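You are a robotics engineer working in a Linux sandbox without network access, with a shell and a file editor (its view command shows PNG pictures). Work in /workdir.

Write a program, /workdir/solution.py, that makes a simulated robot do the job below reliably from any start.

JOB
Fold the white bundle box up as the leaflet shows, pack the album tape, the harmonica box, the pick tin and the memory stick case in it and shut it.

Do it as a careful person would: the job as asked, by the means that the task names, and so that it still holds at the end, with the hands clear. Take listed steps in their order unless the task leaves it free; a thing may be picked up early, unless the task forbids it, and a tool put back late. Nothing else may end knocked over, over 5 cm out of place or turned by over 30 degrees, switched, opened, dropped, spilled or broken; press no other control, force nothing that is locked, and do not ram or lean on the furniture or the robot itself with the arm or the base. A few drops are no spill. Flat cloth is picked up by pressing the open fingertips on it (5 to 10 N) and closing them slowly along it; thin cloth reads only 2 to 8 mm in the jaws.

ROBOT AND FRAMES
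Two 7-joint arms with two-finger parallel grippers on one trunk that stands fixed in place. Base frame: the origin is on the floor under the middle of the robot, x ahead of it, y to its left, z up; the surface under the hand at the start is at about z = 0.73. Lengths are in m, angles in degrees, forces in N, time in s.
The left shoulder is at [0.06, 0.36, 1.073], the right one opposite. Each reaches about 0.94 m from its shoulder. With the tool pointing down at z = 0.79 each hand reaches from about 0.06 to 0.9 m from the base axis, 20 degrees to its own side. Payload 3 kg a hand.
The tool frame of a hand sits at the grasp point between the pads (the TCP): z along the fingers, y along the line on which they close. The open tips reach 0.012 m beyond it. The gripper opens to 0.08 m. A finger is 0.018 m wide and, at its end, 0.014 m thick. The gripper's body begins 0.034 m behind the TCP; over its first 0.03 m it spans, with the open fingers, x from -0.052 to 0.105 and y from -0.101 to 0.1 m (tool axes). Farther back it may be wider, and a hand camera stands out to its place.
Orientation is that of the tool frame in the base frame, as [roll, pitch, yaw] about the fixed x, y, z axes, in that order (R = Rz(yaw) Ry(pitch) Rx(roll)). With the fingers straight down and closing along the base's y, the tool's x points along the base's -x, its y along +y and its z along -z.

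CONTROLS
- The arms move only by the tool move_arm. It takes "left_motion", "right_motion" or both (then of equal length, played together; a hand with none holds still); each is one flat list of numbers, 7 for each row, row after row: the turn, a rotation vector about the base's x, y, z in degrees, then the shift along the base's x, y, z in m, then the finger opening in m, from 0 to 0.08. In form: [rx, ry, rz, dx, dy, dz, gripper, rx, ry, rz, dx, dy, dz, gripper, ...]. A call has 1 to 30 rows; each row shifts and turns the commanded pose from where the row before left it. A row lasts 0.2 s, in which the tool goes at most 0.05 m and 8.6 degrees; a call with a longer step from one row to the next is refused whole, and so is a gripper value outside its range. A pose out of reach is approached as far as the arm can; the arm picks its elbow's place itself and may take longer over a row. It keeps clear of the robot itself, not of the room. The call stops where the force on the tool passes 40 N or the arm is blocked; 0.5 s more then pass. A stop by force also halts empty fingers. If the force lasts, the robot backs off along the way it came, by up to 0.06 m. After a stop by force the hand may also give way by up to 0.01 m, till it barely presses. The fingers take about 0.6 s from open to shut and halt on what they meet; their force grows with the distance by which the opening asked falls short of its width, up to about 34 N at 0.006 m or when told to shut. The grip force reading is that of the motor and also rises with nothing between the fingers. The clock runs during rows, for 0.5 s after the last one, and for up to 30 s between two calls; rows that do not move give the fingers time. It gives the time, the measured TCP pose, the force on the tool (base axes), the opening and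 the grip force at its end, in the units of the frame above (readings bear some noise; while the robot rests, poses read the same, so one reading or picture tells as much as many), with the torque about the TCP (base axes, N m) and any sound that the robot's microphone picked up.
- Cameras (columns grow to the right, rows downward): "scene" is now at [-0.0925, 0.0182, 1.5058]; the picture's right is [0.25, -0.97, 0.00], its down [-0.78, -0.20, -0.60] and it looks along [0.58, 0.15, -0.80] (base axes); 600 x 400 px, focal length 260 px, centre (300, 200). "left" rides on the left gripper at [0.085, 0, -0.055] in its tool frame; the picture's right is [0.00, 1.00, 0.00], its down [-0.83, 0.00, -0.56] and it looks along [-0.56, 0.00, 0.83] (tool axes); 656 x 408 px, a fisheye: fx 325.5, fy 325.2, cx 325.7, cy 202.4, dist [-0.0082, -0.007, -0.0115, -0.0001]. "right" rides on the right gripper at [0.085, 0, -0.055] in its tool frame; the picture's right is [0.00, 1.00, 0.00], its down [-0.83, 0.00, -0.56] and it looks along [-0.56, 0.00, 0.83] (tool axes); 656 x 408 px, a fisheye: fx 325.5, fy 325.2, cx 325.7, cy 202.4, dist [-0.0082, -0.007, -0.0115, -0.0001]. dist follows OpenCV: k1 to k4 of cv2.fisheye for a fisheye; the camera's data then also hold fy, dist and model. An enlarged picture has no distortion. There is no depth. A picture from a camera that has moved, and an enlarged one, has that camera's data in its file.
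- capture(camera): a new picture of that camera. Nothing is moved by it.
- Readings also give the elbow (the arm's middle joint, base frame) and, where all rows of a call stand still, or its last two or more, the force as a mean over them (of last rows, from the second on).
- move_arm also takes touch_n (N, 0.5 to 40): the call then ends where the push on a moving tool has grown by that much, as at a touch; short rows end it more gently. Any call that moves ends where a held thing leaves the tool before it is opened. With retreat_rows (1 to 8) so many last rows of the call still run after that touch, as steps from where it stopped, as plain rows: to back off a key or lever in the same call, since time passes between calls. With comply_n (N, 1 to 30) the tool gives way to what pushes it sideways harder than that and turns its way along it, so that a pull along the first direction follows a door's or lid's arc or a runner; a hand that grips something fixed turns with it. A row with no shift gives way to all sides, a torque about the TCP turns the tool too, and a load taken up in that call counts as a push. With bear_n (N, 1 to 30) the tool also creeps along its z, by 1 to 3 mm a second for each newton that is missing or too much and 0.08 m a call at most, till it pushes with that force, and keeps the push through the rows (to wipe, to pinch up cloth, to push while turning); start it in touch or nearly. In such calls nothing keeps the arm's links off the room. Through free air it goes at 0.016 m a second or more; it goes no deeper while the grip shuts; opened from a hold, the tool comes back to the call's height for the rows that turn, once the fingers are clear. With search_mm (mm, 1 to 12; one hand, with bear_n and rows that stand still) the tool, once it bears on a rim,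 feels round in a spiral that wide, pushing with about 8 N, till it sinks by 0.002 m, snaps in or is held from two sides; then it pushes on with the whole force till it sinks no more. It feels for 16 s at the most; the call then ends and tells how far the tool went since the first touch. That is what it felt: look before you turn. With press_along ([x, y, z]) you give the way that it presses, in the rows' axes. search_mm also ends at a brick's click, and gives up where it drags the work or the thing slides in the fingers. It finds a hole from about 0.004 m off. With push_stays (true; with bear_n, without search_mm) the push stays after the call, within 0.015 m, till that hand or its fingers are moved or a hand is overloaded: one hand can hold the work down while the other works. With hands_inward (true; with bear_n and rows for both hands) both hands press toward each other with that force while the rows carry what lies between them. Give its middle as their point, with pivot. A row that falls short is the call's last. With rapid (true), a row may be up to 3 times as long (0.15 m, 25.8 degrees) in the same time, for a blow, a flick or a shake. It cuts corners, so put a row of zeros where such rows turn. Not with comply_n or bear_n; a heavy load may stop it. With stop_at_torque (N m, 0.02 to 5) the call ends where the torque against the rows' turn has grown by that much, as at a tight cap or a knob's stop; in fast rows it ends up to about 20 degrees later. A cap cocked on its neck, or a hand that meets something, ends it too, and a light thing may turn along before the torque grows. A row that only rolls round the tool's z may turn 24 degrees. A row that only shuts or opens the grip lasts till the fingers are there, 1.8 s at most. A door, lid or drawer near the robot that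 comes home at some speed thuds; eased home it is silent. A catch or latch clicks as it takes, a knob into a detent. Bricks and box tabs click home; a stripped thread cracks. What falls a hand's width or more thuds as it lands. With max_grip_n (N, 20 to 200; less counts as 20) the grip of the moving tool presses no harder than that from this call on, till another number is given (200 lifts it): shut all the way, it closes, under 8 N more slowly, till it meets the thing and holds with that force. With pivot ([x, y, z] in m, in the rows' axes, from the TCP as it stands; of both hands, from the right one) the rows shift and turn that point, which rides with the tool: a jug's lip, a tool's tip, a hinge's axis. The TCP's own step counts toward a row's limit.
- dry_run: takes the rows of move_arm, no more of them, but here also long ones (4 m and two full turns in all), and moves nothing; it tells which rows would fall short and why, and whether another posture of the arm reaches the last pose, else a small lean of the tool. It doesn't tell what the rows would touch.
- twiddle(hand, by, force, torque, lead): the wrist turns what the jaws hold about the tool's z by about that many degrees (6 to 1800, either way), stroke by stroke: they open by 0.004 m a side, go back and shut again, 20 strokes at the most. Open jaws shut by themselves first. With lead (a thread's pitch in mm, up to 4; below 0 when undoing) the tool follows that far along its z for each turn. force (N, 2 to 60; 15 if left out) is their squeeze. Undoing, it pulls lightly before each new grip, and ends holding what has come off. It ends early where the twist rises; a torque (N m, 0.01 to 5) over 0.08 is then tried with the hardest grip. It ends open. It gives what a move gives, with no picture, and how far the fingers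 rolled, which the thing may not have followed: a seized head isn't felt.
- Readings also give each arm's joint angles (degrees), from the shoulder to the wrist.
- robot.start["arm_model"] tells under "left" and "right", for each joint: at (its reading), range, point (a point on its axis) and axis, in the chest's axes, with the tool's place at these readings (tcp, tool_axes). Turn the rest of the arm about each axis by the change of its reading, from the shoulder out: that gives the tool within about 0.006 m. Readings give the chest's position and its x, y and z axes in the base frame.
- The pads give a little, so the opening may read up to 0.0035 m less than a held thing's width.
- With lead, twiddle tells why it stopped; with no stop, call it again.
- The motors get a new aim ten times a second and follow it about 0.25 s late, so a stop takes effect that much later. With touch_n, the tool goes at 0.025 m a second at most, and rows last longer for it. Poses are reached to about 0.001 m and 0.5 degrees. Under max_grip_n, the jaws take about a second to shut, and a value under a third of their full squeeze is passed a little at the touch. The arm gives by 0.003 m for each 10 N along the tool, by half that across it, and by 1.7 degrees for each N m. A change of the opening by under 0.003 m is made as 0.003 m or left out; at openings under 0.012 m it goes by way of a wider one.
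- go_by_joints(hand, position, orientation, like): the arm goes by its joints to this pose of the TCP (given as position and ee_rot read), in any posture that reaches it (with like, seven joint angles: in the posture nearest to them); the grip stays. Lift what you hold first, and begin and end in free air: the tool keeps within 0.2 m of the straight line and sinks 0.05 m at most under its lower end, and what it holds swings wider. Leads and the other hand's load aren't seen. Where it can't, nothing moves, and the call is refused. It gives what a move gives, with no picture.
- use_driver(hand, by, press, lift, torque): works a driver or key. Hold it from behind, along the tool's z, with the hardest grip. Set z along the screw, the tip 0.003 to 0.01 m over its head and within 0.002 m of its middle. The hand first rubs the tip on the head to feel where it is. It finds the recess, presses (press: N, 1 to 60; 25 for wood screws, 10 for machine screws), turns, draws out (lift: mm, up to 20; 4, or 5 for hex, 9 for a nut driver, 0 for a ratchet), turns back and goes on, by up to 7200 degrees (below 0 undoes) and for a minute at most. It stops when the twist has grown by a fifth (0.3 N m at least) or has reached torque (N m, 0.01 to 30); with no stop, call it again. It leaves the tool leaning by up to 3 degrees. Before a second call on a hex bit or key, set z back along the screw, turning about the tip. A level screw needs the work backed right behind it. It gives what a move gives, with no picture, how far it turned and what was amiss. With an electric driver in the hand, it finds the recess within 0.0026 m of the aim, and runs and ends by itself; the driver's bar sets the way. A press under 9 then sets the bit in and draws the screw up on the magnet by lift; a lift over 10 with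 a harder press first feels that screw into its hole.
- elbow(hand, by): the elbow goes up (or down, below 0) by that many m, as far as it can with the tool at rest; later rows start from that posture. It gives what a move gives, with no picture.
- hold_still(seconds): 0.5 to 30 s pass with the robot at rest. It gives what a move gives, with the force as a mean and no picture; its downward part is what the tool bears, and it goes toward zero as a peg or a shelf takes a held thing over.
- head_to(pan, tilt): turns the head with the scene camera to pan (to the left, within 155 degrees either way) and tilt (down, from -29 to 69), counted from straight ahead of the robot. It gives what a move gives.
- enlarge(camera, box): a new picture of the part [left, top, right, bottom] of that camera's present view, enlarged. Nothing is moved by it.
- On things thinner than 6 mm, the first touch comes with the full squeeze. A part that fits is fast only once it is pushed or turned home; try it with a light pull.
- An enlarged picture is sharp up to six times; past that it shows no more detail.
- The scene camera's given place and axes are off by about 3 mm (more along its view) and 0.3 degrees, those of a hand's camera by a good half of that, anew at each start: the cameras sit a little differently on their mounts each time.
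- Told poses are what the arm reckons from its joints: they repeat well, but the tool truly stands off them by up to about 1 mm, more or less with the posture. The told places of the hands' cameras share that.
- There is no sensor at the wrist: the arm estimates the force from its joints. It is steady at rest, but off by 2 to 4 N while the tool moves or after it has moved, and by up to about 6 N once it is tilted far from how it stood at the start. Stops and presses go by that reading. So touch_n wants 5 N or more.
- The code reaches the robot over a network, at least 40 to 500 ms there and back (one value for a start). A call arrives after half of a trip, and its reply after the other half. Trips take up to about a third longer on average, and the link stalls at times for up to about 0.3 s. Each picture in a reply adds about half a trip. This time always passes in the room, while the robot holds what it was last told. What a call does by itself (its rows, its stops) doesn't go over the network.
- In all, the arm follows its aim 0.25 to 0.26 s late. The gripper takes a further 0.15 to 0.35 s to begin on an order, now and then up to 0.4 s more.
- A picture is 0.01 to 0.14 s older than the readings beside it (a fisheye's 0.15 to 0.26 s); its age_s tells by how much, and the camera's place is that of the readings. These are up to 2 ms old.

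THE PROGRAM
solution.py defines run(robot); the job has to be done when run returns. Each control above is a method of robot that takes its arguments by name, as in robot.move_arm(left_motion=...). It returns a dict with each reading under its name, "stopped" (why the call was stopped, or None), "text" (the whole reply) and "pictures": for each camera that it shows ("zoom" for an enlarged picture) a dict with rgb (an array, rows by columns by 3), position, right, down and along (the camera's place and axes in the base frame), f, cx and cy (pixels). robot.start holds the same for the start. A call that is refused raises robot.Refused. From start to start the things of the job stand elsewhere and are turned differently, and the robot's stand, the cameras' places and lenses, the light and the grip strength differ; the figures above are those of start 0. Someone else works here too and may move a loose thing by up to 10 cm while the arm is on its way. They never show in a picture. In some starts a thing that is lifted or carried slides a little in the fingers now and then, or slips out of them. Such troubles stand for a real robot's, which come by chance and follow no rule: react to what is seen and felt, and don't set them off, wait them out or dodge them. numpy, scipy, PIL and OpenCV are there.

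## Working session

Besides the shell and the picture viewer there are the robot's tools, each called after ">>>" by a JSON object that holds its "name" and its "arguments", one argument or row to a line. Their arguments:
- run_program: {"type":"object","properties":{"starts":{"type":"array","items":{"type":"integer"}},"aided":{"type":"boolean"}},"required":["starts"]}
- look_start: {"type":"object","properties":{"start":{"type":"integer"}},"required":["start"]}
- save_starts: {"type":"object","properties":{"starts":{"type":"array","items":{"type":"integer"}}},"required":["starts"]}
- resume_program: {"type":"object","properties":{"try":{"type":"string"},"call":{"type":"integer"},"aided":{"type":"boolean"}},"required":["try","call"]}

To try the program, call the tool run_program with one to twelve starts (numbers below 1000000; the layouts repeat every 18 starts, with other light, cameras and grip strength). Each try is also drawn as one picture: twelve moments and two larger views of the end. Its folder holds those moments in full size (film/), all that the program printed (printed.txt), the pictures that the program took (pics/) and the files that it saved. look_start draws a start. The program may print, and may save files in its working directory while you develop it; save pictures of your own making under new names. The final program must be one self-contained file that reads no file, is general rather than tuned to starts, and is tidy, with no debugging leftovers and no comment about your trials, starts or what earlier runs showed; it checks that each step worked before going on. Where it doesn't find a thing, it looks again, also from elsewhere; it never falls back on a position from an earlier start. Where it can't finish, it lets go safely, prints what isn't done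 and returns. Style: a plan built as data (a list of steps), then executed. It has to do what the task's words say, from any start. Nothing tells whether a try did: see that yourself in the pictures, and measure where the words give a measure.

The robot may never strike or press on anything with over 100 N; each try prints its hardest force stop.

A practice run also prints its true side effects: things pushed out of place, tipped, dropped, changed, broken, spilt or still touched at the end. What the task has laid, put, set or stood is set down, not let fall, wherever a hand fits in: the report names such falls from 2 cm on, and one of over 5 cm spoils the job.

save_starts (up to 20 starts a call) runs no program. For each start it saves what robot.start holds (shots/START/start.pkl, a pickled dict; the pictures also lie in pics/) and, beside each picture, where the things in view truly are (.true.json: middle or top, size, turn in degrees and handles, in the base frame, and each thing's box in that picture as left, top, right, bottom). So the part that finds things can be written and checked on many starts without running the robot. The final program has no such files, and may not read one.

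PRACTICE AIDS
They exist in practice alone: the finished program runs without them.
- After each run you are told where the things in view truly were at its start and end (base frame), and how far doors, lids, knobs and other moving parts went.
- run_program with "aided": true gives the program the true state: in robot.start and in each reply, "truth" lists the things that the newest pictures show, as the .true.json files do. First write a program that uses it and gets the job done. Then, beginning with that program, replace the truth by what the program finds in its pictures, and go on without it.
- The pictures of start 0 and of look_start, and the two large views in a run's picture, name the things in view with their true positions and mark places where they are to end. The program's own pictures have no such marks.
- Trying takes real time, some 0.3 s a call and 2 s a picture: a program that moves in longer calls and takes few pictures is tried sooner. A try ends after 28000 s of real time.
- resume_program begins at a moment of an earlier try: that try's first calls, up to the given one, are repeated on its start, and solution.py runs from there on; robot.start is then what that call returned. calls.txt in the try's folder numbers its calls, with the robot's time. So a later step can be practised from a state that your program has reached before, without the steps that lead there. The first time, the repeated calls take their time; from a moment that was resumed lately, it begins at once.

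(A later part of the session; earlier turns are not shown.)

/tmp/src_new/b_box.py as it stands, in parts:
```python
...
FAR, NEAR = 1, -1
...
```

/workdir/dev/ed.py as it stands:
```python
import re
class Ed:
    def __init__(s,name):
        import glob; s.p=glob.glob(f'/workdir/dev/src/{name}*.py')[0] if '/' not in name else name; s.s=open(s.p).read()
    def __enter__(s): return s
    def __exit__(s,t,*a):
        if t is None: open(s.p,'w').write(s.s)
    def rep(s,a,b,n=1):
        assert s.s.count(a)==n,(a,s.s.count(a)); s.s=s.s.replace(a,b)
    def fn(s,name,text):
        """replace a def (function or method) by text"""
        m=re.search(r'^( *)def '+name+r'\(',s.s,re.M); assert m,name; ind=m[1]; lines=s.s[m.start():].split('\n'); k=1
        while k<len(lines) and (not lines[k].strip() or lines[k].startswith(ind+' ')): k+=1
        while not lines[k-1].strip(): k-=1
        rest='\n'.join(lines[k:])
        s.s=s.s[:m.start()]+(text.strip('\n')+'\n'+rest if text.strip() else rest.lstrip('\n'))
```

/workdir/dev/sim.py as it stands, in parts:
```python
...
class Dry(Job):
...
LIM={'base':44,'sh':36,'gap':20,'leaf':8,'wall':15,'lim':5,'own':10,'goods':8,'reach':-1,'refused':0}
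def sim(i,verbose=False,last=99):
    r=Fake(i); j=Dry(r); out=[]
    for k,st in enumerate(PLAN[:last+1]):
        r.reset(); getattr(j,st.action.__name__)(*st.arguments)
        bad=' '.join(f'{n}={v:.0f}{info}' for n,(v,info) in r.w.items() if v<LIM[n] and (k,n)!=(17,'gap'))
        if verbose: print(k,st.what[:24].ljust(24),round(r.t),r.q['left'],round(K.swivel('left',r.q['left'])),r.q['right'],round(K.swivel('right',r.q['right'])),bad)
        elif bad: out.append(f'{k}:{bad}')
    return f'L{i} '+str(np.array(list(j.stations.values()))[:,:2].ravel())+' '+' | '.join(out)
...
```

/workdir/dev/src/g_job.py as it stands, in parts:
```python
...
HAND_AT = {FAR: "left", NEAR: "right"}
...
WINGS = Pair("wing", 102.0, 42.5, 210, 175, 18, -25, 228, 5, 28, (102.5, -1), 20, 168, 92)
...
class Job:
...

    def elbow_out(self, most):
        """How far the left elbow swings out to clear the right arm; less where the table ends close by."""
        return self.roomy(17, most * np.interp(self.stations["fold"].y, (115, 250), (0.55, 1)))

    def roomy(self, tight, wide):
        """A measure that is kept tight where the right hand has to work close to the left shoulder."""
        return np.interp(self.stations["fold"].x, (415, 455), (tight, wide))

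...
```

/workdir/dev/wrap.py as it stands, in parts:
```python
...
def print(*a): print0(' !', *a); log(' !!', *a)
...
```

```bash
cd /workdir/dev; cat src/h_plan.py; cat build.py
```

```text
# ---------------------------------------------------------------- the plan

# A goal names creases and the least angles that they have to show. A step or stage is skipped where
# its goal is already met. A stage is begun anew when one of its steps breaks off.
Step = namedtuple("Step", "what action arguments goal", defaults=[(), {}])
Stage = namedtuple("Stage", "what goal steps")

PLAN = [
    Stage("look round", {}, [
        Step("find the blank and the goods", Job.find_blank)]),
    Stage("lay the blank ready", {}, [
        Step("lay the blank square", Job.drag_blank),
        Step("calibrate the cameras", Job.calibrate)]),
    Stage("raise the sides", {"far side": 68, "near side": 68}, [
        Step("reach the sides", Job.reach_sides),
        Step("start the far side's crease", Job.start_crease, (SIDES, FAR), {"far side": 5}),
        Step("start the near side's crease", Job.start_crease, (SIDES, NEAR), {"near side": 5}),
        Step("turn the hands", Job.turn_hands, (SIDES,)),
        Step("raise the far side", Job.raise_panel, (SIDES, FAR), {"far side": 68}),
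        Step("raise the near side", Job.raise_panel, (SIDES, NEAR), {"near side": 68})]),
    Stage("fold the ears in and lock the front wall over them", {"front": 84}, [
        Step("hold the floor down", Job.hold_floor),
        Step("fold the near back ear", Job.fold_ear, (NEAR, BACK), {"near back ear": 75}),
        Step("fold the far back ear", Job.fold_ear, (FAR, BACK), {"far back ear": 75}),
        Step("hold the sides upright", Job.hold_sides),
        Step("fold the near front ear", Job.fold_ear, (NEAR, FRONT), {"near front ear": 75}),
        Step("fold the far front ear", Job.fold_ear, (FAR, FRONT), {"far front ear": 75}),
        Step("raise the front wall", Job.raise_front, (), {"front": 18}),
        Step("fold the front wall over", Job.fold_front_over),
        Step("lock its tabs", Job.lock_tabs)]),
    Stage("fold the lid's wings", {"far wing": 80, "near wing": 80}, [
        Step("bring the lid within reach", Job.go_to_wings),
        Step("let go of the box", Job.release_near_side),
        Step("reach the wings", Job.reach_edges, (WINGS,)),
        Step("start the far wing's crease", Job.start_crease, (WINGS, FAR), {"far wing": 5}),
        Step("start the near wing's crease", Job.start_crease, (WINGS, NEAR), {"near wing": 5}),
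        Step("turn the hands", Job.turn_hands, (WINGS,)),
        Step("raise the far wing", Job.raise_panel, (WINGS, FAR), {"far wing": 80}),
        Step("raise the near wing", Job.raise_panel, (WINGS, NEAR), {"near wing": 80})]),
    Stage("fold the lid's flap and raise the back wall", {"flap": 45, "back": 22}, [
        Step("bring the box to the goods", Job.go_to_packing),
        Step("fold the flap", Job.fold_flap, (), {"flap": 45}),
        Step("raise the back wall", Job.raise_back, (), {"back": 22}),
        Step("let go of the box", Job.release_near_side)]),
    *(Stage(f"pack the {good.name}", {}, [Step(f"pack the {good.name}", Job.pack, (good,))]) for good in GOODS),
    Stage("shut the lid", {"back": 84, "lid": 85}, [
        Step("swing the lid over the box", Job.lower_lid),
        Step("tuck the flap in and press the lid home", Job.shut_lid)]),
]


def take_step(job, step):
    """Takes a step, and takes it again if it has run its course without result."""
    if step.goal and job.shows(step.goal):
        return
    for _ in range(3):
        try:
            step.action(job, *step.arguments)
            require(job.shows(step.goal), "the card has sprung back")
            return
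        except Unfinished as complaint:
            print(f"{step.what}: {complaint}")
    raise Trouble(f"could not {step.what}")


def perform(job, stage):
    """Works through a stage, and tells whether it got done. Whatever goes wrong, the hands let go safely."""
    creases = {name for part in (stage, *stage.steps) for name in part.goal}
    for attempt in range(4):
        try:
            if attempt and job.stations:
                job.look_afresh(sorted(creases))
                if stage.goal and job.shows(stage.goal):
                    return True
            for step in stage.steps:
                take_step(job, step)
            if job.shows(stage.goal):
                return True
        except Exception as trouble:
            print(f"{stage.what}: {trouble}")
        job.let_go()
    return False


def run(robot):
    job = Job(robot)
    for number, stage in enumerate(PLAN):
        if not perform(job, stage):
            print("Not done: " + "; ".join(rest.what for rest in PLAN[number:]))
            return
    print("The box is folded, packed and shut.")
#!/usr/bin/env python3
# build.py final | build.py [last] | build.py RUN_START first [last] [extra.py]
import sys,glob,pickle,base64
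src=''.join(open(f).read() for f in sorted(glob.glob('/workdir/dev/src/*.py'))); a=sys.argv[1:]
extra=''.join(open(x).read() for x in a if x.endswith('.py')); a=[x for x in a if not x.endswith('.py')]
if a!=['final']:
    res,first,last=None,0,99
    if a and '_' in a[0]:
        r,s=a[0].split('_'); d=f'/workdir/runs/{r}_start{s}'; first=int(a[1]); last=int(a[2]) if len(a)>2 else 99
        c,st=pickle.load(open(d+'/dev.pkl','rb'))['states'][first]; res=(c,base64.b64encode(st).decode()); print('try',d.split('/')[-1],'call',c)
    elif a: last=int(a[0])
    src+=open('/workdir/dev/wrap.py').read()+f'\nRESUME={res!r}\nFIRST,LAST={first},{last}\n'+extra
compile(src,'solution.py','exec'); open('/workdir/solution.py','w').write(src)
```

```bash
cd /workdir/dev; sed -n 222,345p src/g_job.py
```

```text
            self.arms.move(*fingers(-1), step=4)
            self.arms.slide(HANDS, self.stations["fold"], 3.5)
        raise Trouble("the blank does not follow the fingers")

    def keep_blank_square(self):
        if self.lies_at(self.stations["fold"], 24):
            return
        if self.shows({"near side": 68}):
            self.slide_box("fold")
            self.release_near_side()
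        else:
            self.drag_blank()

    def take_near_side(self, v=-25, lean=12):
        self.arms.move(right=[side_grip(z, 30, 0, v, lean) for z in (130, 40)])
        self.arms.move(right=side_grip(40, 0, 0, v, lean), hold=3)
        if not 1.2 < self.arms.pose("right").opening < 8:
            raise Trouble("the near side is not between the fingers")

    def release_near_side(self):
        pose = self.arms.aim("right")._replace(opening=30)
        self.arms.move(right=[pose, pose, pose._replace(point=pose.point + (0, 0, 90))])

    def slide_box(self, station):
        self.take_near_side()
        self.arms.slide(["right"], self.stations[station], 9)

    # -------- sides and wings

    def start_crease(self, pair, side):
        """Clamps the blank between two pads, one of which lifts its edge till the crease takes a set."""
        arms, edge = self.arms, pair.hinge + pair.width
        opening = 46 if pair is WINGS else 76 if side == FAR else self.roomy(76, 46)
        biter, holder = HAND_AT[side], HAND_AT[-side]

        def pads(u, z, other_u, other_z):
            return {biter: pad(side, u, pair.bite_v, z, 3.5, opening),
                    holder: pad(-side, other_u, pair.bite_v, other_z, 1.5, 80, pair.twist)}

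        arms.move(**pads(edge + 13, 30, edge + 13, 30))
        arms.move(**pads(edge + 11, 5, edge + 11, 5), step=10)
        arms.move(**pads(edge + 3.5, 1.5, edge + 3.5, 1.5), step=3)
        arms.move(**pads(edge + 3, -2, edge + 3, -1), step=2, hold=1)
        arms.move(**pads(edge - 4, -2, edge - 4, -1), step=3, hold=1)
        u, other_u = (abs(arms.pose(hand).point[0] - pads(0, 0, 0, 0)[hand].point[0]) for hand in (biter, holder))
        u, shortening = u - 7, 0
        arms.move(**pads(u, -2, other_u - 5, -6.5), step=2, hold=1)
        for z in pair.width * np.array([0.18, 0.3, 0.41, 0.51]):
            u += shortening - np.clip((pair.squeeze - side * arms.force(biter)[0]) / 1.8, -3, 3)
            shortening = pair.width - np.sqrt(pair.width ** 2 - (z + 1) ** 2)
            u -= shortening
            arms.move(**pads(u, z, other_u - 5, -6.5), step=2, hold=1)
        arms.move(**pads(edge - 2.5, pair.width / 3, other_u - 5, -4), step=3)
        arms.move(**pads(edge + 1, pair.width / 3, other_u, 0), step=3)
        arms.move(**pads(edge + 13, 12, edge + 13, 8), step=4)
        arms.move(**pads(edge + 13, 40, edge + 13, 40))
        if side == NEAR:
            arms.move(right=self.beside_near_edge(pair, pair.view_v, 50))
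        self.look(CAMERAS, {f"{SIDE_NAME[side]} {pair.name}": 9})

    def beside_near_edge(self, pair, v, z, twist=0):
        return pad(NEAR, pair.hinge + pair.width + self.roomy(10, 30), v, z, self.roomy(0, 8), 60, twist)

    def reach_sides(self):
        self.keep_blank_square()
        self.reach_edges(SIDES)

    def reach_edges(self, pair):
        edge = pair.hinge + pair.width
        self.arms.swing("left", pad(FAR, edge + 13, pair.bite_v, 85, 3.5, 76), self.elbow_out(pair.elbow))
        self.arms.swing("right", self.beside_near_edge(pair, pair.bite_v - 90, 85, pair.twist), -5)
        self.arms.move(right=self.beside_near_edge(pair, pair.bite_v, 50, pair.twist))

    def turn_hands(self, pair):
        """Turns the hands from their pads to their flanks."""
        edge = pair.hinge + pair.width
        self.arms.move([pad(FAR, edge + 12, pair.bite_v, 70, 3.5, 76), flank(pair, FAR, edge + 12, 70)],
                       [self.beside_near_edge(pair, pair.sweep_v - 70, 45),
                        flank(pair, NEAR, edge + 6, 45, self.roomy(0, 6))])

    def raise_panel(self, pair, side):
        """One hand sweeps a panel up and far over, while the other backs the box low on the opposite side."""
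        arms, edge = self.arms, pair.hinge + pair.width
        name, opposite = (f"{SIDE_NAME[way]} {pair.name}" for way in (side, -side))
        upright = self.box[opposite] > 60
        stop, height, tilt, clear = (*pair.stop, 19, 28) if upright else (edge - 1, 3, 0, 7)

        def flanks(spot, back, z=height):
            return flank(pair, side, *spot), flank(pair, -side, stop + back, z, tilt)

        def go(path, **manner):
            arms.move(**dict(zip((HAND_AT[side], HAND_AT[-side]), map(list, zip(*path)))), **manner)

        start = max(22, self.box[name] + 8)
        go([flanks((edge + 6, 55, 0), clear, 60), flanks((edge + 6, 12, 0), clear, 12)])
        go([flanks((edge + 5, 3, 0), min(clear, 9), 3), flanks((*on_panel(pair, start - 8, 8), 2), -4)], step=4)
        go([flanks((*on_panel(pair, angle, push), lean), -push / 2.1)
            for angle, push, lean in SWEEP if start <= angle <= pair.bend], step=4, spin=3)
        arms.wait(5)
        go([*(flanks((*on_panel(pair, angle, 0), 7), 2, 3) for angle in (140, 110)),
            flanks((pair.hinge + 20, pair.width - 8), 9, 4), flanks((edge - 12, pair.width - 8), clear, 8),
            flanks((edge - 12, 70), clear, 60)], step=12)
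        go([flanks((pair.hinge - 5, 100), clear, 60)])
        self.look(CAMERAS, {name: pair.rest})

    # -------- ears and front wall

    def hold_floor(self):
        self.arms.move(flank(SIDES, FAR, 135, 110), low((-120, -120, 100), hand_rot(180), 60))
        self.keep_blank_square()
        self.arms.move(low((80, 140, 120), hand_rot(180), 60))
        self.arms.swing("left", low((40, 130, 120), OVER_BACK, 36), self.elbow_out(22))
        self.arms.swing("right", low((0, -80, 110), OVER_FRONT, 80), -5)
        self.look(CAMERAS)
        self.arms.move(right=[low((0, -50, z), OVER_FRONT, 80) for z in (90, 10)])
        self.arms.move(right=low((0, -50, -5), OVER_FRONT, 80), step=4)

    def fold_ear(self, side, end):
        hand, top, rise = ("left", 168, 62) if end == BACK else ("right", 164, 95)
        name = f"{SIDE_NAME[side]} {'back' if end == BACK else 'front'} ear"
        self.arms.move(**{hand: [at_ear(side, end, 0, 60, 17), at_ear(side, end, 0, 0, 17)]})
        self.arms.move(**{hand: [at_ear(side, end, angle) for angle in (*range(0, 141, 20), top)]}, step=9, hold=5)
        self.arms.move(**{hand: [*(at_ear(side, end, angle) for angle in (140, 115, 90)),
                                 at_ear(side, end, 80, 13, 6), at_ear(side, end, 80, 55, 12),
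```

```bash
cd /workdir/dev; cat src/a_head.py src/f_arms.py; cat sim.py | head -150
```

```text
"""Folds the bundle box from its flat blank, packs four things in it and shuts it.

Lengths are in mm and angles in degrees; heights count from the table top. The box's frame has
its origin in the middle of the floor panel, u across the box (away from the robot) and v toward
the lid (to the robot's left). "Far" is the side at +u, "near" the side at -u.
"""
import re
import time
from collections import namedtuple
from contextlib import suppress

import cv2
import numpy as np
from scipy import ndimage
from scipy.spatial.transform import Rotation

TABLE_Z = 730.0


class Trouble(Exception):
    """A step broke off on its way."""


class Unfinished(Trouble):
    """A step ran to its end, but did not bring about what it should."""


def sin(angle):
    return np.sin(np.radians(angle))


def cos(angle):
    return np.cos(np.radians(angle))


def turn(axis, angle):
    return Rotation.from_euler(axis, angle, degrees=True)


def unit(vectors):
    return vectors / (np.linalg.norm(vectors, axis=-1, keepdims=True) + 1e-9)


def dot(a, b):
    return (a * b).sum(-1)



# ---------------------------------------------------------------- the arms

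HANDS = ("left", "right")
TIP = 12.5        # from the TCP to the fingertips
FINGER = 13.0     # thickness of a fingertip
RIM = 9.0         # half of its width

Pose = namedtuple("Pose", "point rot opening")
Place = namedtuple("Place", "x y yaw")


def hand_rot(camera, lean_u=0.0, lean_v=0.0):
    """Fingers down, the hand's camera toward that heading, the wrist leaning toward +u and +v."""
    return turn("y", lean_u) * turn("x", -lean_v) * turn("z", camera) * turn("x", 180)


def at(point, rot, opening, x=0.0, y=0.0, depth=0.0):
    """The pose that brings a spot of the fingers (tool x and y, depth behind the tips) to the point."""
    return Pose(np.array(point, float) - rot.apply([x, y, TIP - depth]), rot, opening)


def low(point, rot, opening, x=0.0, y=0.0):
    """Like at(), but the point's height is that of the fingertips' lowest corner."""
    pose = at(point, rot, opening, x, y)
    up = rot.inv().apply([0, 0, 1])
    pose.point[2] = point[2] - TIP * up[2] + RIM * abs(up[0]) + (opening / 2 + FINGER) * abs(up[1])
    return pose


def to_table(pose, place):
    heading = turn("z", place.yaw)
    return Pose(heading.apply(pose.point) + (place.x, place.y, 0), heading * pose.rot, pose.opening)


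def to_box(pose, place):
    back = turn("z", -place.yaw)
    return Pose(back.apply(pose.point - (place.x, place.y, 0)), back * pose.rot, pose.opening)


def difference(start, goal):
    """The turn (a rotation vector) and the shift from one pose to another."""
    return (goal.rot * start.rot.inv()).as_rotvec(degrees=True), goal.point - start.point


def between(start, goal, row, rows):
    """The pose after so many rows. The opening changes in steps that the gripper can follow."""
    spin, shift = difference(start, goal)
    change = goal.opening - start.opening
    steps = np.clip(abs(change) // 4, 1, rows)
    return Pose(start.point + shift * row / rows, Rotation.from_rotvec(spin * row / rows, degrees=True) * start.rot,
                start.opening + change * np.ceil(row * steps / rows) / steps)


def posture(hand, pose, elbow):
    """Joint angles that about reach the pose, with the elbow swung to the left by that angle."""
    sign, upper_arm, forearm = -1 if hand == "left" else 1, 326, 393
    way = pose.point + pose.rot.apply([0, 0, -207]) - (60, -360 * sign, 1073 - TABLE_Z)
    way[:2] -= 88 * unit(way[:2])
    span = min(np.linalg.norm(way), 700)
    bearing, rise, lift, bend = np.degrees([
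        np.arctan2(way[1], way[0]), np.arcsin(unit(way)[2]),
        np.arccos((upper_arm ** 2 + span ** 2 - forearm ** 2) / (2 * upper_arm * span)),
        np.arccos((span ** 2 - upper_arm ** 2 - forearm ** 2) / (2 * upper_arm * forearm))])
    upper = Rotation.from_rotvec(-elbow * unit(way), degrees=True) * turn("ZY", [bearing, 75.4 - rise - lift])
    wrist = (upper * turn("y", bend + 26.7)).inv() * pose.rot
    joints = np.r_[upper.as_euler("ZYZ", degrees=True), bend + 26.7, wrist.as_euler("ZYZ", degrees=True)]
    joints[::2] *= sign
    joints[6] = (joints[6] + 209) % 360 - 209
    return joints.tolist()


class Arms:
    """Moves the hands through poses in the box's frame, which lies at self.place."""

    def __init__(self, robot):
        self.robot, self.reading, self.place = robot, robot.start, Place(0, 0, 0)
        self.told = {hand: self.measured(hand) for hand in HANDS}
        self.aims = dict(self.told)
        self.clicks = 0

    def measured(self, hand):
        return Pose(1000 * np.array(self.reading[f"{hand}_position"]) - (0, 0, TABLE_Z),
                    turn("xyz", self.reading[f"{hand}_ee_rot"]), 1000 * self.reading[f"{hand}_opening"])

    def pose(self, hand):
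        return to_box(self.measured(hand), self.place)

    def aim(self, hand):
        return to_box(self.aims[hand], self.place)

    def force(self, hand):
        return turn("z", -self.place.yaw).apply(self.reading[f"{hand}_force"])

    def note(self, reply):
        self.reading = reply
        self.clicks += " ".join(re.findall(r"heard:.*", reply["text"])).count("click")

    def wait(self, seconds):
        self.note(self.robot.hold_still(seconds=seconds))

    def move(self, left=None, right=None, **manner):
        """Takes each hand to its pose, or through its list of poses, side by side."""
        paths = {hand: [path] if isinstance(path, Pose) else path
                 for hand, path in zip(HANDS, (left, right)) if path is not None}
        self.follow({hand: [to_table(pose, self.place) for pose in path] for hand, path in paths.items()}, **manner)

    def slide(self, hands, goal, step):
        """Moves the box's frame to the goal, and these hands with it."""
        places = [Place(*place) for place in np.linspace(self.place, goal, 7)[1:]]
        self.follow({hand: [to_table(self.aim(hand), place) for place in places] for hand in hands},
                    step=step, spin=3, hold=1)
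        self.place = goal

    def follow(self, paths, step=35, spin=8, hold=0, carrying=False, **guard):
        """Goes at most step mm and spin degrees a row, and then rests for hold rows."""
        rows, last = [], self.told
        for leg in range(max(map(len, paths.values()))):
            goal = {**self.aims, **{hand: path[min(leg, len(path) - 1)] for hand, path in paths.items()}}
            count = 1
            for hand in HANDS:
                angle, way = map(np.linalg.norm, difference(last[hand], goal[hand]))
                grip = abs(goal[hand].opening - last[hand].opening)
                count = max(count, int(np.ceil(max(way / step, angle / spin, grip / 22))))
            rows += [{hand: between(last[hand], goal[hand], row + 1, count) for hand in HANDS}
                     for row in range(count)]
            last = goal
        self.aims = last
        try:
            self.play(rows + [last] * hold, carrying, step < 10 and not guard, guard)
        except Trouble:
            self.aims.update({hand: self.told[hand] for hand in paths})
            raise

    def has_strayed(self, hand, aim):
        """Whether a hand stands farther off its aim than the force explains, as after passing close by the trunk."""
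        return np.linalg.norm(self.measured(hand).point - aim.point) > 5 + np.linalg.norm(self.force(hand))

    def play(self, rows, carrying, slow, guard):
        """Sends the rows.

        They go on after a near miss, after card has sprung from the fingers, and after one jolt in slow work.
        """
        halts = jolts = 0
        while rows:
            count = int(np.ceil(len(rows) / np.ceil(len(rows) / 30)))
            self.send(rows[:count], guard)
            short = re.search(r"out of reach.*", self.reading["text"])
            stop = self.reading["stopped"] or short and short[0]
            row = min(count, int((re.search(r"row (\d+)", stop or "") or (0, count))[1])) - 1
            astray = [hand for hand in HANDS if stop or self.has_strayed(hand, rows[row][hand])]
            self.told = {hand: self.measured(hand)._replace(opening=aim.opening) if hand in astray else aim
                         for hand, aim in rows[row].items()}
            if not astray:
                rows = rows[count:]
                continue
            halts += 1
            if self.reading["stopped"]:
                jolts += "left the tool" not in stop
                harmless, rows = not carrying and jolts <= slow, rows[row:]
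            else:
                harmless = all(np.linalg.norm(self.told[hand].point - rows[row][hand].point) < 20 for hand in HANDS)
                rows = rows[row + 1:] or [rows[row]] * (halts == 1)
            if not harmless or halts > 8:
                raise Trouble((stop or "a hand does not get there").split(" (the readings")[0])
            rows[:1] = [{hand: between(self.told[hand], goal[hand], k, 3) for hand in HANDS}
                        for goal in rows[:1] for k in (1, 2, 3)]

    def send(self, rows, guard):
        motions = {}
        for hand in HANDS:
            path = [self.told[hand]] + [row[hand] for row in rows]
            numbers = np.array([np.r_[np.concatenate(difference(a, b)), np.clip(b.opening, 0, 80)]
                                for a, b in zip(path, path[1:])])
            motions[f"{hand}_motion"] = (numbers / (1, 1, 1, 1000, 1000, 1000, 1000)).ravel().tolist()
        self.note(self.robot.move_arm(**motions, **guard))

    def swing(self, hand, pose, elbow):
        """Goes to a pose in free air by the joints, with the elbow swung to the left by that angle."""
        goal = to_table(pose, self.place)
        try:
            self.note(self.robot.go_by_joints(
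                hand=hand, position=((goal.point + (0, 0, TABLE_Z)) / 1000).tolist(),
                orientation=goal.rot.as_euler("xyz", degrees=True).tolist(), like=posture(hand, goal, elbow)))
            self.told[hand] = self.measured(hand)._replace(opening=self.told[hand].opening)
        except self.robot.Refused:
            pass
        self.follow({hand: [goal]})
# offline kinematic check of the plan:  sim.py [layouts] [first step] [last step]
import sys,glob,pickle
sys.path.insert(0,'/workdir/dev')
import kin as K
for f in sorted(glob.glob('/workdir/dev/src/*.py')): exec(compile(open(f).read(),f,'exec'))
np.set_printoptions(precision=0,suppress=True,linewidth=200)
LAY=pickle.load(open('/workdir/dev/layouts.pkl','rb'))
PLAN=[st for stage in PLAN for st in stage.steps]
class Refused(Exception): pass
class Fake:
    Refused=Refused
    def __init__(s,i):
        s.start=pickle.load(open(f'/workdir/shots/{i}/start.pkl','rb')); s.t=0; s.i=i
        s.q={h:np.array(s.start[h+'_joint angles']) for h in HANDS}; s.g={h:80. for h in HANDS}
        s.cmd={h:(1000*np.array(s.start[h+'_position']),turn('xyz',s.start[h+'_ee_rot'])) for h in HANDS}
        s.table,_,T=LAY[i]; s.T=T; lf=T.get('box leaflet')
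        s.leaf=(np.array(lf['centre'][:2])*1000,lf['yaw']+90) if lf else (np.array([s.table[2]+108,LAY[i][1][1]+50]),0)
        s.wall=s.table[1] if i!=8 else 770; s.reset(); s.goods=[n for n in('album tape','harmonica box','pick tin','memory stick case')]
    def reset(s): s.w={}
    def rec(s,k,v,info=''):
        if k not in s.w or v<s.w[k][0]: s.w[k]=(v,info)
    def check(s):
        S={h:K.spheres(h,s.q[h],s.g[h]) for h in HANDS}
        A={h:np.vstack([v for k,v in S[h].items() if k not in('base','sh','upper')]) for h in HANDS}
        d=np.linalg.norm(A['left'][:,None,:3]-A['right'][None,:,:3],axis=2)-A['left'][:,None,3]-A['right'][None,:,3]
        if d.min()<s.w.get('gap',(1e9,))[0]: s.rec('gap',d.min(),'/'.join(K.gap(S['left'],S['right'])[1:]) if d.min()<30 else '')
        g=K.gap({k:S['left'][k] for k in('base','sh','upper')},{k:v for k,v in S['right'].items() if k not in('base','sh','upper','fingers')}); s.rec('sh',g[0],g[1]+'/'+g[2]); g=K.gap({'base':S['left']['base']},{k:S['right'][k] for k in('body','cam','l7')}); s.rec('base',g[0],g[2])
        for h in HANDS:
            a=A[h]; l=turn('z',-s.leaf[1]).apply(a[:,:3]-(*s.leaf[0],730))
            z=np.clip(l[:,2],0,265); front=-96.5+z*96.5/265*1.0
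            dx=np.maximum(front-l[:,0],0)*cos(20); dy=np.maximum(abs(l[:,1])-210,0); dz=np.maximum(l[:,2]-265,0)
            s.rec('leaf',(np.sqrt(dx**2+dy**2+dz**2)-a[:,3]).min(),h[0])
            s.rec('wall',*min(((np.hypot(np.maximum(s.wall-v[:,1],0),np.maximum(s.table[0]-25-v[:,0],0))-v[:,3]).min(),k) for k,v in S[h].items()))
            lo,hi=np.array(K.M[h]['range']).T; m=np.minimum(s.q[h]-lo,hi-s.q[h]); s.rec('lim',m.min(),f'{h[0]}{m.argmin()+1}')
            own=K.gap({k:S[h][k] for k in('body','cam','l7','grip','l6','wrist')},{k:S[h][k] for k in('base','sh','upper')}); s.rec('own',own[0],h[0]+own[1]+'/'+own[2])
            for n in s.goods:
                t=s.T[n]; l=abs(turn('z',-t['yaw']).apply(a[:,:3]-1000*np.array(t['centre'])))-500*np.array(t['size'])
                s.rec('goods',(np.linalg.norm(np.maximum(l,0),axis=1)-a[:,3]).min(),n[:5])
    def reply(s):
        r={'stopped':None,'text':'heard: click, click','t':s.t}
        for h in HANDS: r.update({h+'_position':s.cmd[h][0]/1000,h+'_ee_rot':s.cmd[h][1].as_euler('xyz',degrees=True),h+'_opening':max(s.g[h],2.7)/1000,h+'_force':np.array([19.*(1 if h=='left' else -1),0,5]),h+'_joint angles':s.q[h]})
        return r
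    def hold_still(s,seconds): s.t+=seconds; return s.reply()
    def move_arm(s,left_motion=None,right_motion=None,**k):
        R={h:np.reshape(m,(-1,7)) for h,m in zip(HANDS,(left_motion,right_motion)) if m is not None}; n=len(next(iter(R.values()))); assert n<=30; acc=0
        for i in range(n):
            for h in R:
                r=R[h][i]; assert np.linalg.norm(r[:3])<=8.6 and np.linalg.norm(r[3:6])<=.05
                s.cmd[h]=(s.cmd[h][0]+r[3:6]*1000,Rotation.from_rotvec(r[:3],degrees=True)*s.cmd[h][1]); s.g[h]=r[6]*1000+8*(h=='right' and abs(r[6]*1000+8-getattr(s,'width',-99))<.1)
                acc+=np.linalg.norm(r[3:6])*1000+3*np.linalg.norm(r[:3])
            if acc>20 or i==n-1:
                acc=0
                for h in R:
                    s.q[h],e=K.ik(h,s.cmd[h][0],s.cmd[h][1].as_matrix(),s.q[h],it=12); s.rec('reach',-e,h[0])
                s.check()
        s.t+=.2*n+.9; return s.reply()
    def go_by_joints(s,hand,position,orientation,like):
        p,R=1000*np.array(position),turn('xyz',orientation); q,e=K.ik(hand,p,R.as_matrix(),like)
        if e>1: s.rec('refused',-e,hand[0]); raise Refused()
        q0=s.q[hand]; n=int(abs(q-q0).max()/10)+1
        for k in range(n): s.q[hand]=q0+(q-q0)*(k+1)/n; s.check()
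        s.cmd[hand]=(p,R); s.t+=1+n*.25; return s.reply()
near_end=lambda p,s,g,*a: g.length/2
class Dry(Job):
    def picture(s,*c): pass
    def pictures(s,*c): pass
    def look(s,cameras,creases=(),**k):
        s.robot.t+=1+.3*len(cameras); s.box.update(dict(creases)); return {k:0 for k in dict(creases)}
    def find_blank(s):
        t,b,_=LAY[s.robot.i]; s.adopt(dict(zip(('x','y','yaw'),b))); s.stations=stations(Table(t[0],t[2],t[3])); T=s.robot.T; s.white=dict(right=0)
        for g in GOODS: t=T[g.name]; s.goods[g]=Found(1000*t['centre'][0],1000*t['centre'][1],t['yaw']+90*(g is CASE),9,*g.faces[0])
    def see_good(s,g,*a,**k):
        s.robot.width=g.faces[0][0]; s.robot.t+=1.2
        if g.name in s.robot.goods: s.robot.goods.remove(g.name)
        elif g is TAPE and s.goods[g].floor==CARD: s.goods[g]=s.goods[g]._replace(width=69,height=17)
        return True
    def calibrate(s): s.reach_edges(SIDES)
time.sleep=lambda t: 0
LIM={'base':44,'sh':36,'gap':20,'leaf':8,'wall':15,'lim':5,'own':10,'goods':8,'reach':-1,'refused':0}
def sim(i,verbose=False,last=99):
    r=Fake(i); j=Dry(r); out=[]
    for k,st in enumerate(PLAN[:last+1]):
        r.reset(); getattr(j,st.action.__name__)(*st.arguments)
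        bad=' '.join(f'{n}={v:.0f}{info}' for n,(v,info) in r.w.items() if v<LIM[n] and (k,n)!=(17,'gap'))
        if verbose: print(k,st.what[:24].ljust(24),round(r.t),r.q['left'],round(K.swivel('left',r.q['left'])),r.q['right'],round(K.swivel('right',r.q['right'])),bad)
        elif bad: out.append(f'{k}:{bad}')
    return f'L{i} '+str(np.array(list(j.stations.values()))[:,:2].ravel())+' '+' | '.join(out)
if __name__=='__main__':
    ls=[int(x) for x in sys.argv[1].split(',')] if sys.argv[1]!='all' else range(18)
    if len(ls)==1: print(sim(ls[0],True))
    else:
        from multiprocessing import Pool
        for l in Pool(2).imap(sim,ls): print(l)
```

```bash
cd /workdir/dev; export OMP_NUM_THREADS=1; python3 - <<'E'
import re
s=open('sim.py').read()
print('ok')
E
cat > /tmp/simx.py <<'E'
import sys
sys.argv=['sim.py','0']
exec(open('/workdir/dev/sim.py').read().split("if __name__")[0])
LIM.update(gap=45,leaf=40)
for i in (4,7,1,15):
    print(sim(i,False,8))
E
python3 /tmp/simx.py; ls /workdir/runs | tail -12; grep -n "STRAY\|reach\|blocked" /workdir/runs/121_start112/log.txt | head -20
```

```text
ok
L4 [413. 280. 496. 184. 497. 165.] 2:gap=40 | 4:gap=22wrist/l7 leaf=20l | 5:gap=19wrist/l7 leaf=23l | 6:leaf=35l | 7:gap=44 leaf=35l | 8:leaf=39l
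L7 [421. 252. 504. 158. 505. 137.] 2:gap=42 | 4:gap=22wrist/l7 leaf=19l | 5:gap=24wrist/l7 leaf=22l | 6:leaf=35l | 7:leaf=34l | 8:leaf=38l
L1 [438. 200. 510. 110. 510.  85.] 2:gap=43 | 4:gap=25wrist/l7 leaf=25l | 5:gap=32 leaf=28l | 7:leaf=40l
L15 [462. 264. 532. 180. 510. 149.] 2:gap=33 | 4:gap=23wrist/l7 leaf=31l | 5:gap=32 leaf=34l
119_start120
120_start110
120_start112
120_start115
121_start110
121_start112
121_start114
121_start115
121_start116
121_start23
122_start112
123_start112
28:== 3 reach the sides (call 32)
61:   STRAY 64 right False [-17.3   0.3 -11.8] 19
63:   STRAY 65 right True [ -6.2  -0.6 -11.4] 1
80:   STRAY 82 right False [-13.7  -0.7  -5.5] 16
82:   STRAY 83 right True [-18.6  -0.9 -10.5] 16
85:   84 move t117.1 l p[121.   72.6  14.5] f[13.4  1.5 14. ] g79.7/0 r p[-113.4   50.    31.2] f[-14.3  -0.5   1.6] g80.2/1 right hand out of reach, approached as far as the arm can: row 3 (row 3: the arm would meet the other arm; short by 0.013 m and 0.0 degrees)
86:   85 move t117.9 l p[122.1  72.6  15.4] f[3.7 0.3 2.8] g79.9/0 r p[-114.9   49.5   29.8] f[-2.8  0.5 -0.1] g79.9/0 stopped in row 1 (left hand): the arm was blocked (hand on something outside); the commanded pose is now the measured one
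88:   87 move t125.1 l p[123.   72.5 188.5] f[ 0.4 -0.1 -1.2] g79.9/0 r p[-64.3  48.2 160.2] f[-0.4  0.3 -1.5] g79.9/0 right hand out of reach, approached as far as the arm can: row 13 (row 13: the arm would meet the other arm; short by 0.003 m and 0.0 degrees)
89:   88 move t127.0 l p[123.1  72.6 190.1] f[0.3 0.4 0.4] g79.9/0 r p[-66.1  47.4 176.9] f[-0.3  0.  -0.7] g79.9/0 right hand out of reach, approached as far as the arm can: row 4 (row 4: the arm would meet the other arm; short by 0.014 m and 0.0 degrees)
95:== 3 reach the sides (call 95)
190:== 18 bring the lid within reach (call 189)
198:== 20 reach the wings (call 194)
```

```bash
cd /workdir/dev; export OMP_NUM_THREADS=1; cat > /tmp/simx.py <<'E'
import sys,inspect
sys.argv=['sim.py','0']
exec(open('/workdir/dev/sim.py').read().split("if __name__")[0])
LIM.update(gap=45,leaf=40,base=70,sh=60)
src=open('/workdir/dev/src/g_job.py').read()
import textwrap
def variant(lean,op,bv,elb):
    global SIDES,PLAN
    s=src.replace('other_z, 1.5, 80, pair.twist',f'other_z, {lean} if side==NEAR else 1.5, 80, pair.twist').replace('self.roomy(76, 46)',f'self.roomy({op}, 46)').replace('self.roomy(17, most',f'self.roomy({elb}, most')
    i=s.index('    def start_crease'); j=s.index('    def beside_near_edge')
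    ns={}; exec(textwrap.dedent(s[i:j]),globals(),ns); Dry.start_crease=ns['start_crease']
    i=s.index('    def elbow_out'); j=s.index('    def roomy')
    exec(textwrap.dedent(s[i:j]),globals(),ns); Dry.elbow_out=ns['elbow_out']
    S=SIDES._replace(bite_v=bv)
    PLAN=[st._replace(arguments=tuple(S if isinstance(a,Pair) and a.name=='side' else a for a in st.arguments)) for st in PLAN]
    SIDES=S
    for i in (4,7):
        print((lean,op,bv,elb),sim(i,False,6))
for v in [(1.5,76,50,17),(4,76,50,17),(1.5,68,50,17),(1.5,76,35,17),(1.5,76,50,24),(3.5,72,42,20)]:
    variant(*v)
E
python3 /tmp/simx.py
```

```text
(1.5, 76, 50, 17) L4 [413. 280. 496. 184. 497. 165.] 2:gap=40 sh=48base/body base=48body | 3:sh=48base/body base=48body | 4:gap=22wrist/l7 sh=50base/body base=50body leaf=20l | 5:gap=19wrist/l7 sh=48base/body base=48body leaf=23l | 6:sh=58base/cam base=58cam leaf=35l
(1.5, 76, 50, 17) L7 [421. 252. 504. 158. 505. 137.] 2:gap=42 base=60body | 3:base=60body | 4:gap=22wrist/l7 base=65body leaf=19l | 5:gap=24wrist/l7 base=61body leaf=22l | 6:leaf=35l
(4, 76, 50, 17) L4 [413. 280. 496. 184. 497. 165.] 2:gap=40 sh=48base/body base=48body | 3:sh=48base/body base=48body | 4:gap=22wrist/l7 sh=50base/body base=50body leaf=20l | 5:gap=29wrist/l7 sh=48base/body base=48body leaf=20l | 6:sh=58base/cam base=58cam leaf=33l
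(4, 76, 50, 17) L7 [421. 252. 504. 158. 505. 137.] 2:gap=42 base=60body | 3:base=60body | 4:gap=22wrist/l7 base=65body leaf=19l | 5:gap=32 sh=59sh/l7 base=61body leaf=19l | 6:leaf=33l
(1.5, 68, 50, 17) L4 [413. 280. 496. 184. 497. 165.] 2:gap=40 sh=48base/body base=48body | 3:sh=48base/body base=48body | 4:gap=22wrist/l7 sh=50base/body base=50body leaf=20l | 5:gap=23wrist/l7 sh=44base/body base=44body leaf=23l | 6:sh=58base/cam base=58cam leaf=35l
(1.5, 68, 50, 17) L7 [421. 252. 504. 158. 505. 137.] 2:gap=42 base=60body | 3:base=60body | 4:gap=22wrist/l7 base=65body leaf=19l | 5:gap=27wrist/l7 sh=57sh/l7 base=58body leaf=22l | 6:leaf=35l
(1.5, 76, 35, 17) L4 [413. 280. 496. 184. 497. 165.] 2:gap=31 sh=53base/body base=53body | 3:sh=53base/body base=53body | 4:gap=22wrist/l7 sh=54base/body base=54body leaf=19l | 5:gap=20wrist/l7 sh=52base/body base=52body leaf=22l | 6:sh=58base/cam base=58cam leaf=34l
(1.5, 76, 35, 17) L7 [421. 252. 504. 158. 505. 137.] 2:gap=37 base=66body | 3:base=66body | 4:gap=23wrist/l7 leaf=19l | 5:gap=25wrist/l7 base=67body leaf=22l | 6:leaf=34l
(1.5, 76, 50, 24) L4 [413. 280. 496. 184. 497. 165.] 2:gap=37 sh=48base/body base=48body | 3:sh=48base/body base=48body | 4:gap=23wrist/l7 sh=50base/body base=50body leaf=20l | 5:gap=23wrist/l7 sh=46sh/l7 base=48body leaf=23l | 6:sh=54sh/l7 base=58cam leaf=35l
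(1.5, 76, 50, 24) L7 [421. 252. 504. 158. 505. 137.] 2:gap=40 sh=58sh/l7 base=60body | 3:sh=58sh/l7 base=60body | 4:gap=25wrist/l7 base=65body leaf=19l | 5:gap=27wrist/l7 sh=56sh/l7 base=61body leaf=22l | 6:leaf=35l
(3.5, 72, 42, 20) L4 [413. 280. 496. 184. 497. 165.] 2:gap=36 sh=51base/body base=51body | 3:sh=51base/body base=51body | 4:gap=22wrist/l7 sh=52base/body base=52body leaf=19l | 5:gap=30wrist/l7 sh=48sh/l7 base=49body leaf=20l | 6:sh=57sh/l7 base=58cam leaf=33l
(3.5, 72, 42, 20) L7 [421. 252. 504. 158. 505. 137.] 2:gap=39 base=63body | 3:base=63body | 4:gap=24wrist/l7 base=68body leaf=19l | 5:gap=34 sh=58sh/l7 base=63body leaf=19l | 6:leaf=33l
```

```bash
cd /workdir/dev; export OMP_NUM_THREADS=1; python3 - <<'E'
from ed import Ed
with Ed('g_') as e:
    e.rep('''        opening = 46 if pair is WINGS else 76 if side == FAR else self.roomy(76, 46)
        biter, holder = HAND_AT[side], HAND_AT[-side]
''','''        biter, holder = HAND_AT[side], HAND_AT[-side]
        opening, lean = 76 if pair is SIDES else 46, 1.5
        if pair is SIDES and side == NEAR:
            opening, lean = self.roomy(74, 46), self.roomy(3.5, 1.5)
''')
    e.rep("other_z, 1.5, 80, pair.twist)}","other_z, lean, 80, pair.twist)}")
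    e.rep("self.roomy(17, most","self.roomy(19, most")
E
cat > /tmp/simx.py <<'E'
import sys
sys.argv=['sim.py','0']
exec(open('/workdir/dev/sim.py').read().split("if __name__")[0])
LIM.update(gap=32,leaf=22,base=50,sh=50)
for i in (4,7,1):
    print(sim(i,False,17))
E
python3 /tmp/simx.py; python3 build.py 8
```

```text
L4 [413. 280. 496. 184. 497. 165.] 2:sh=48base/body base=48body | 3:sh=48base/body base=48body | 4:gap=22wrist/l7 leaf=20l | 5:gap=28wrist/l7 sh=47base/body base=47body leaf=20l | 7:sh=49base/cam base=49cam | 10:gap=29box/box | 16:gap=10box/body
L7 [421. 252. 504. 158. 505. 137.] 4:gap=23wrist/l7 leaf=19l | 5:gap=31 leaf=20l | 10:gap=29box/box | 16:gap=10box/body
L1 [438. 200. 510. 110. 510.  85.] 4:gap=25wrist/l7 | 10:gap=29box/box | 16:gap=10box/body
```

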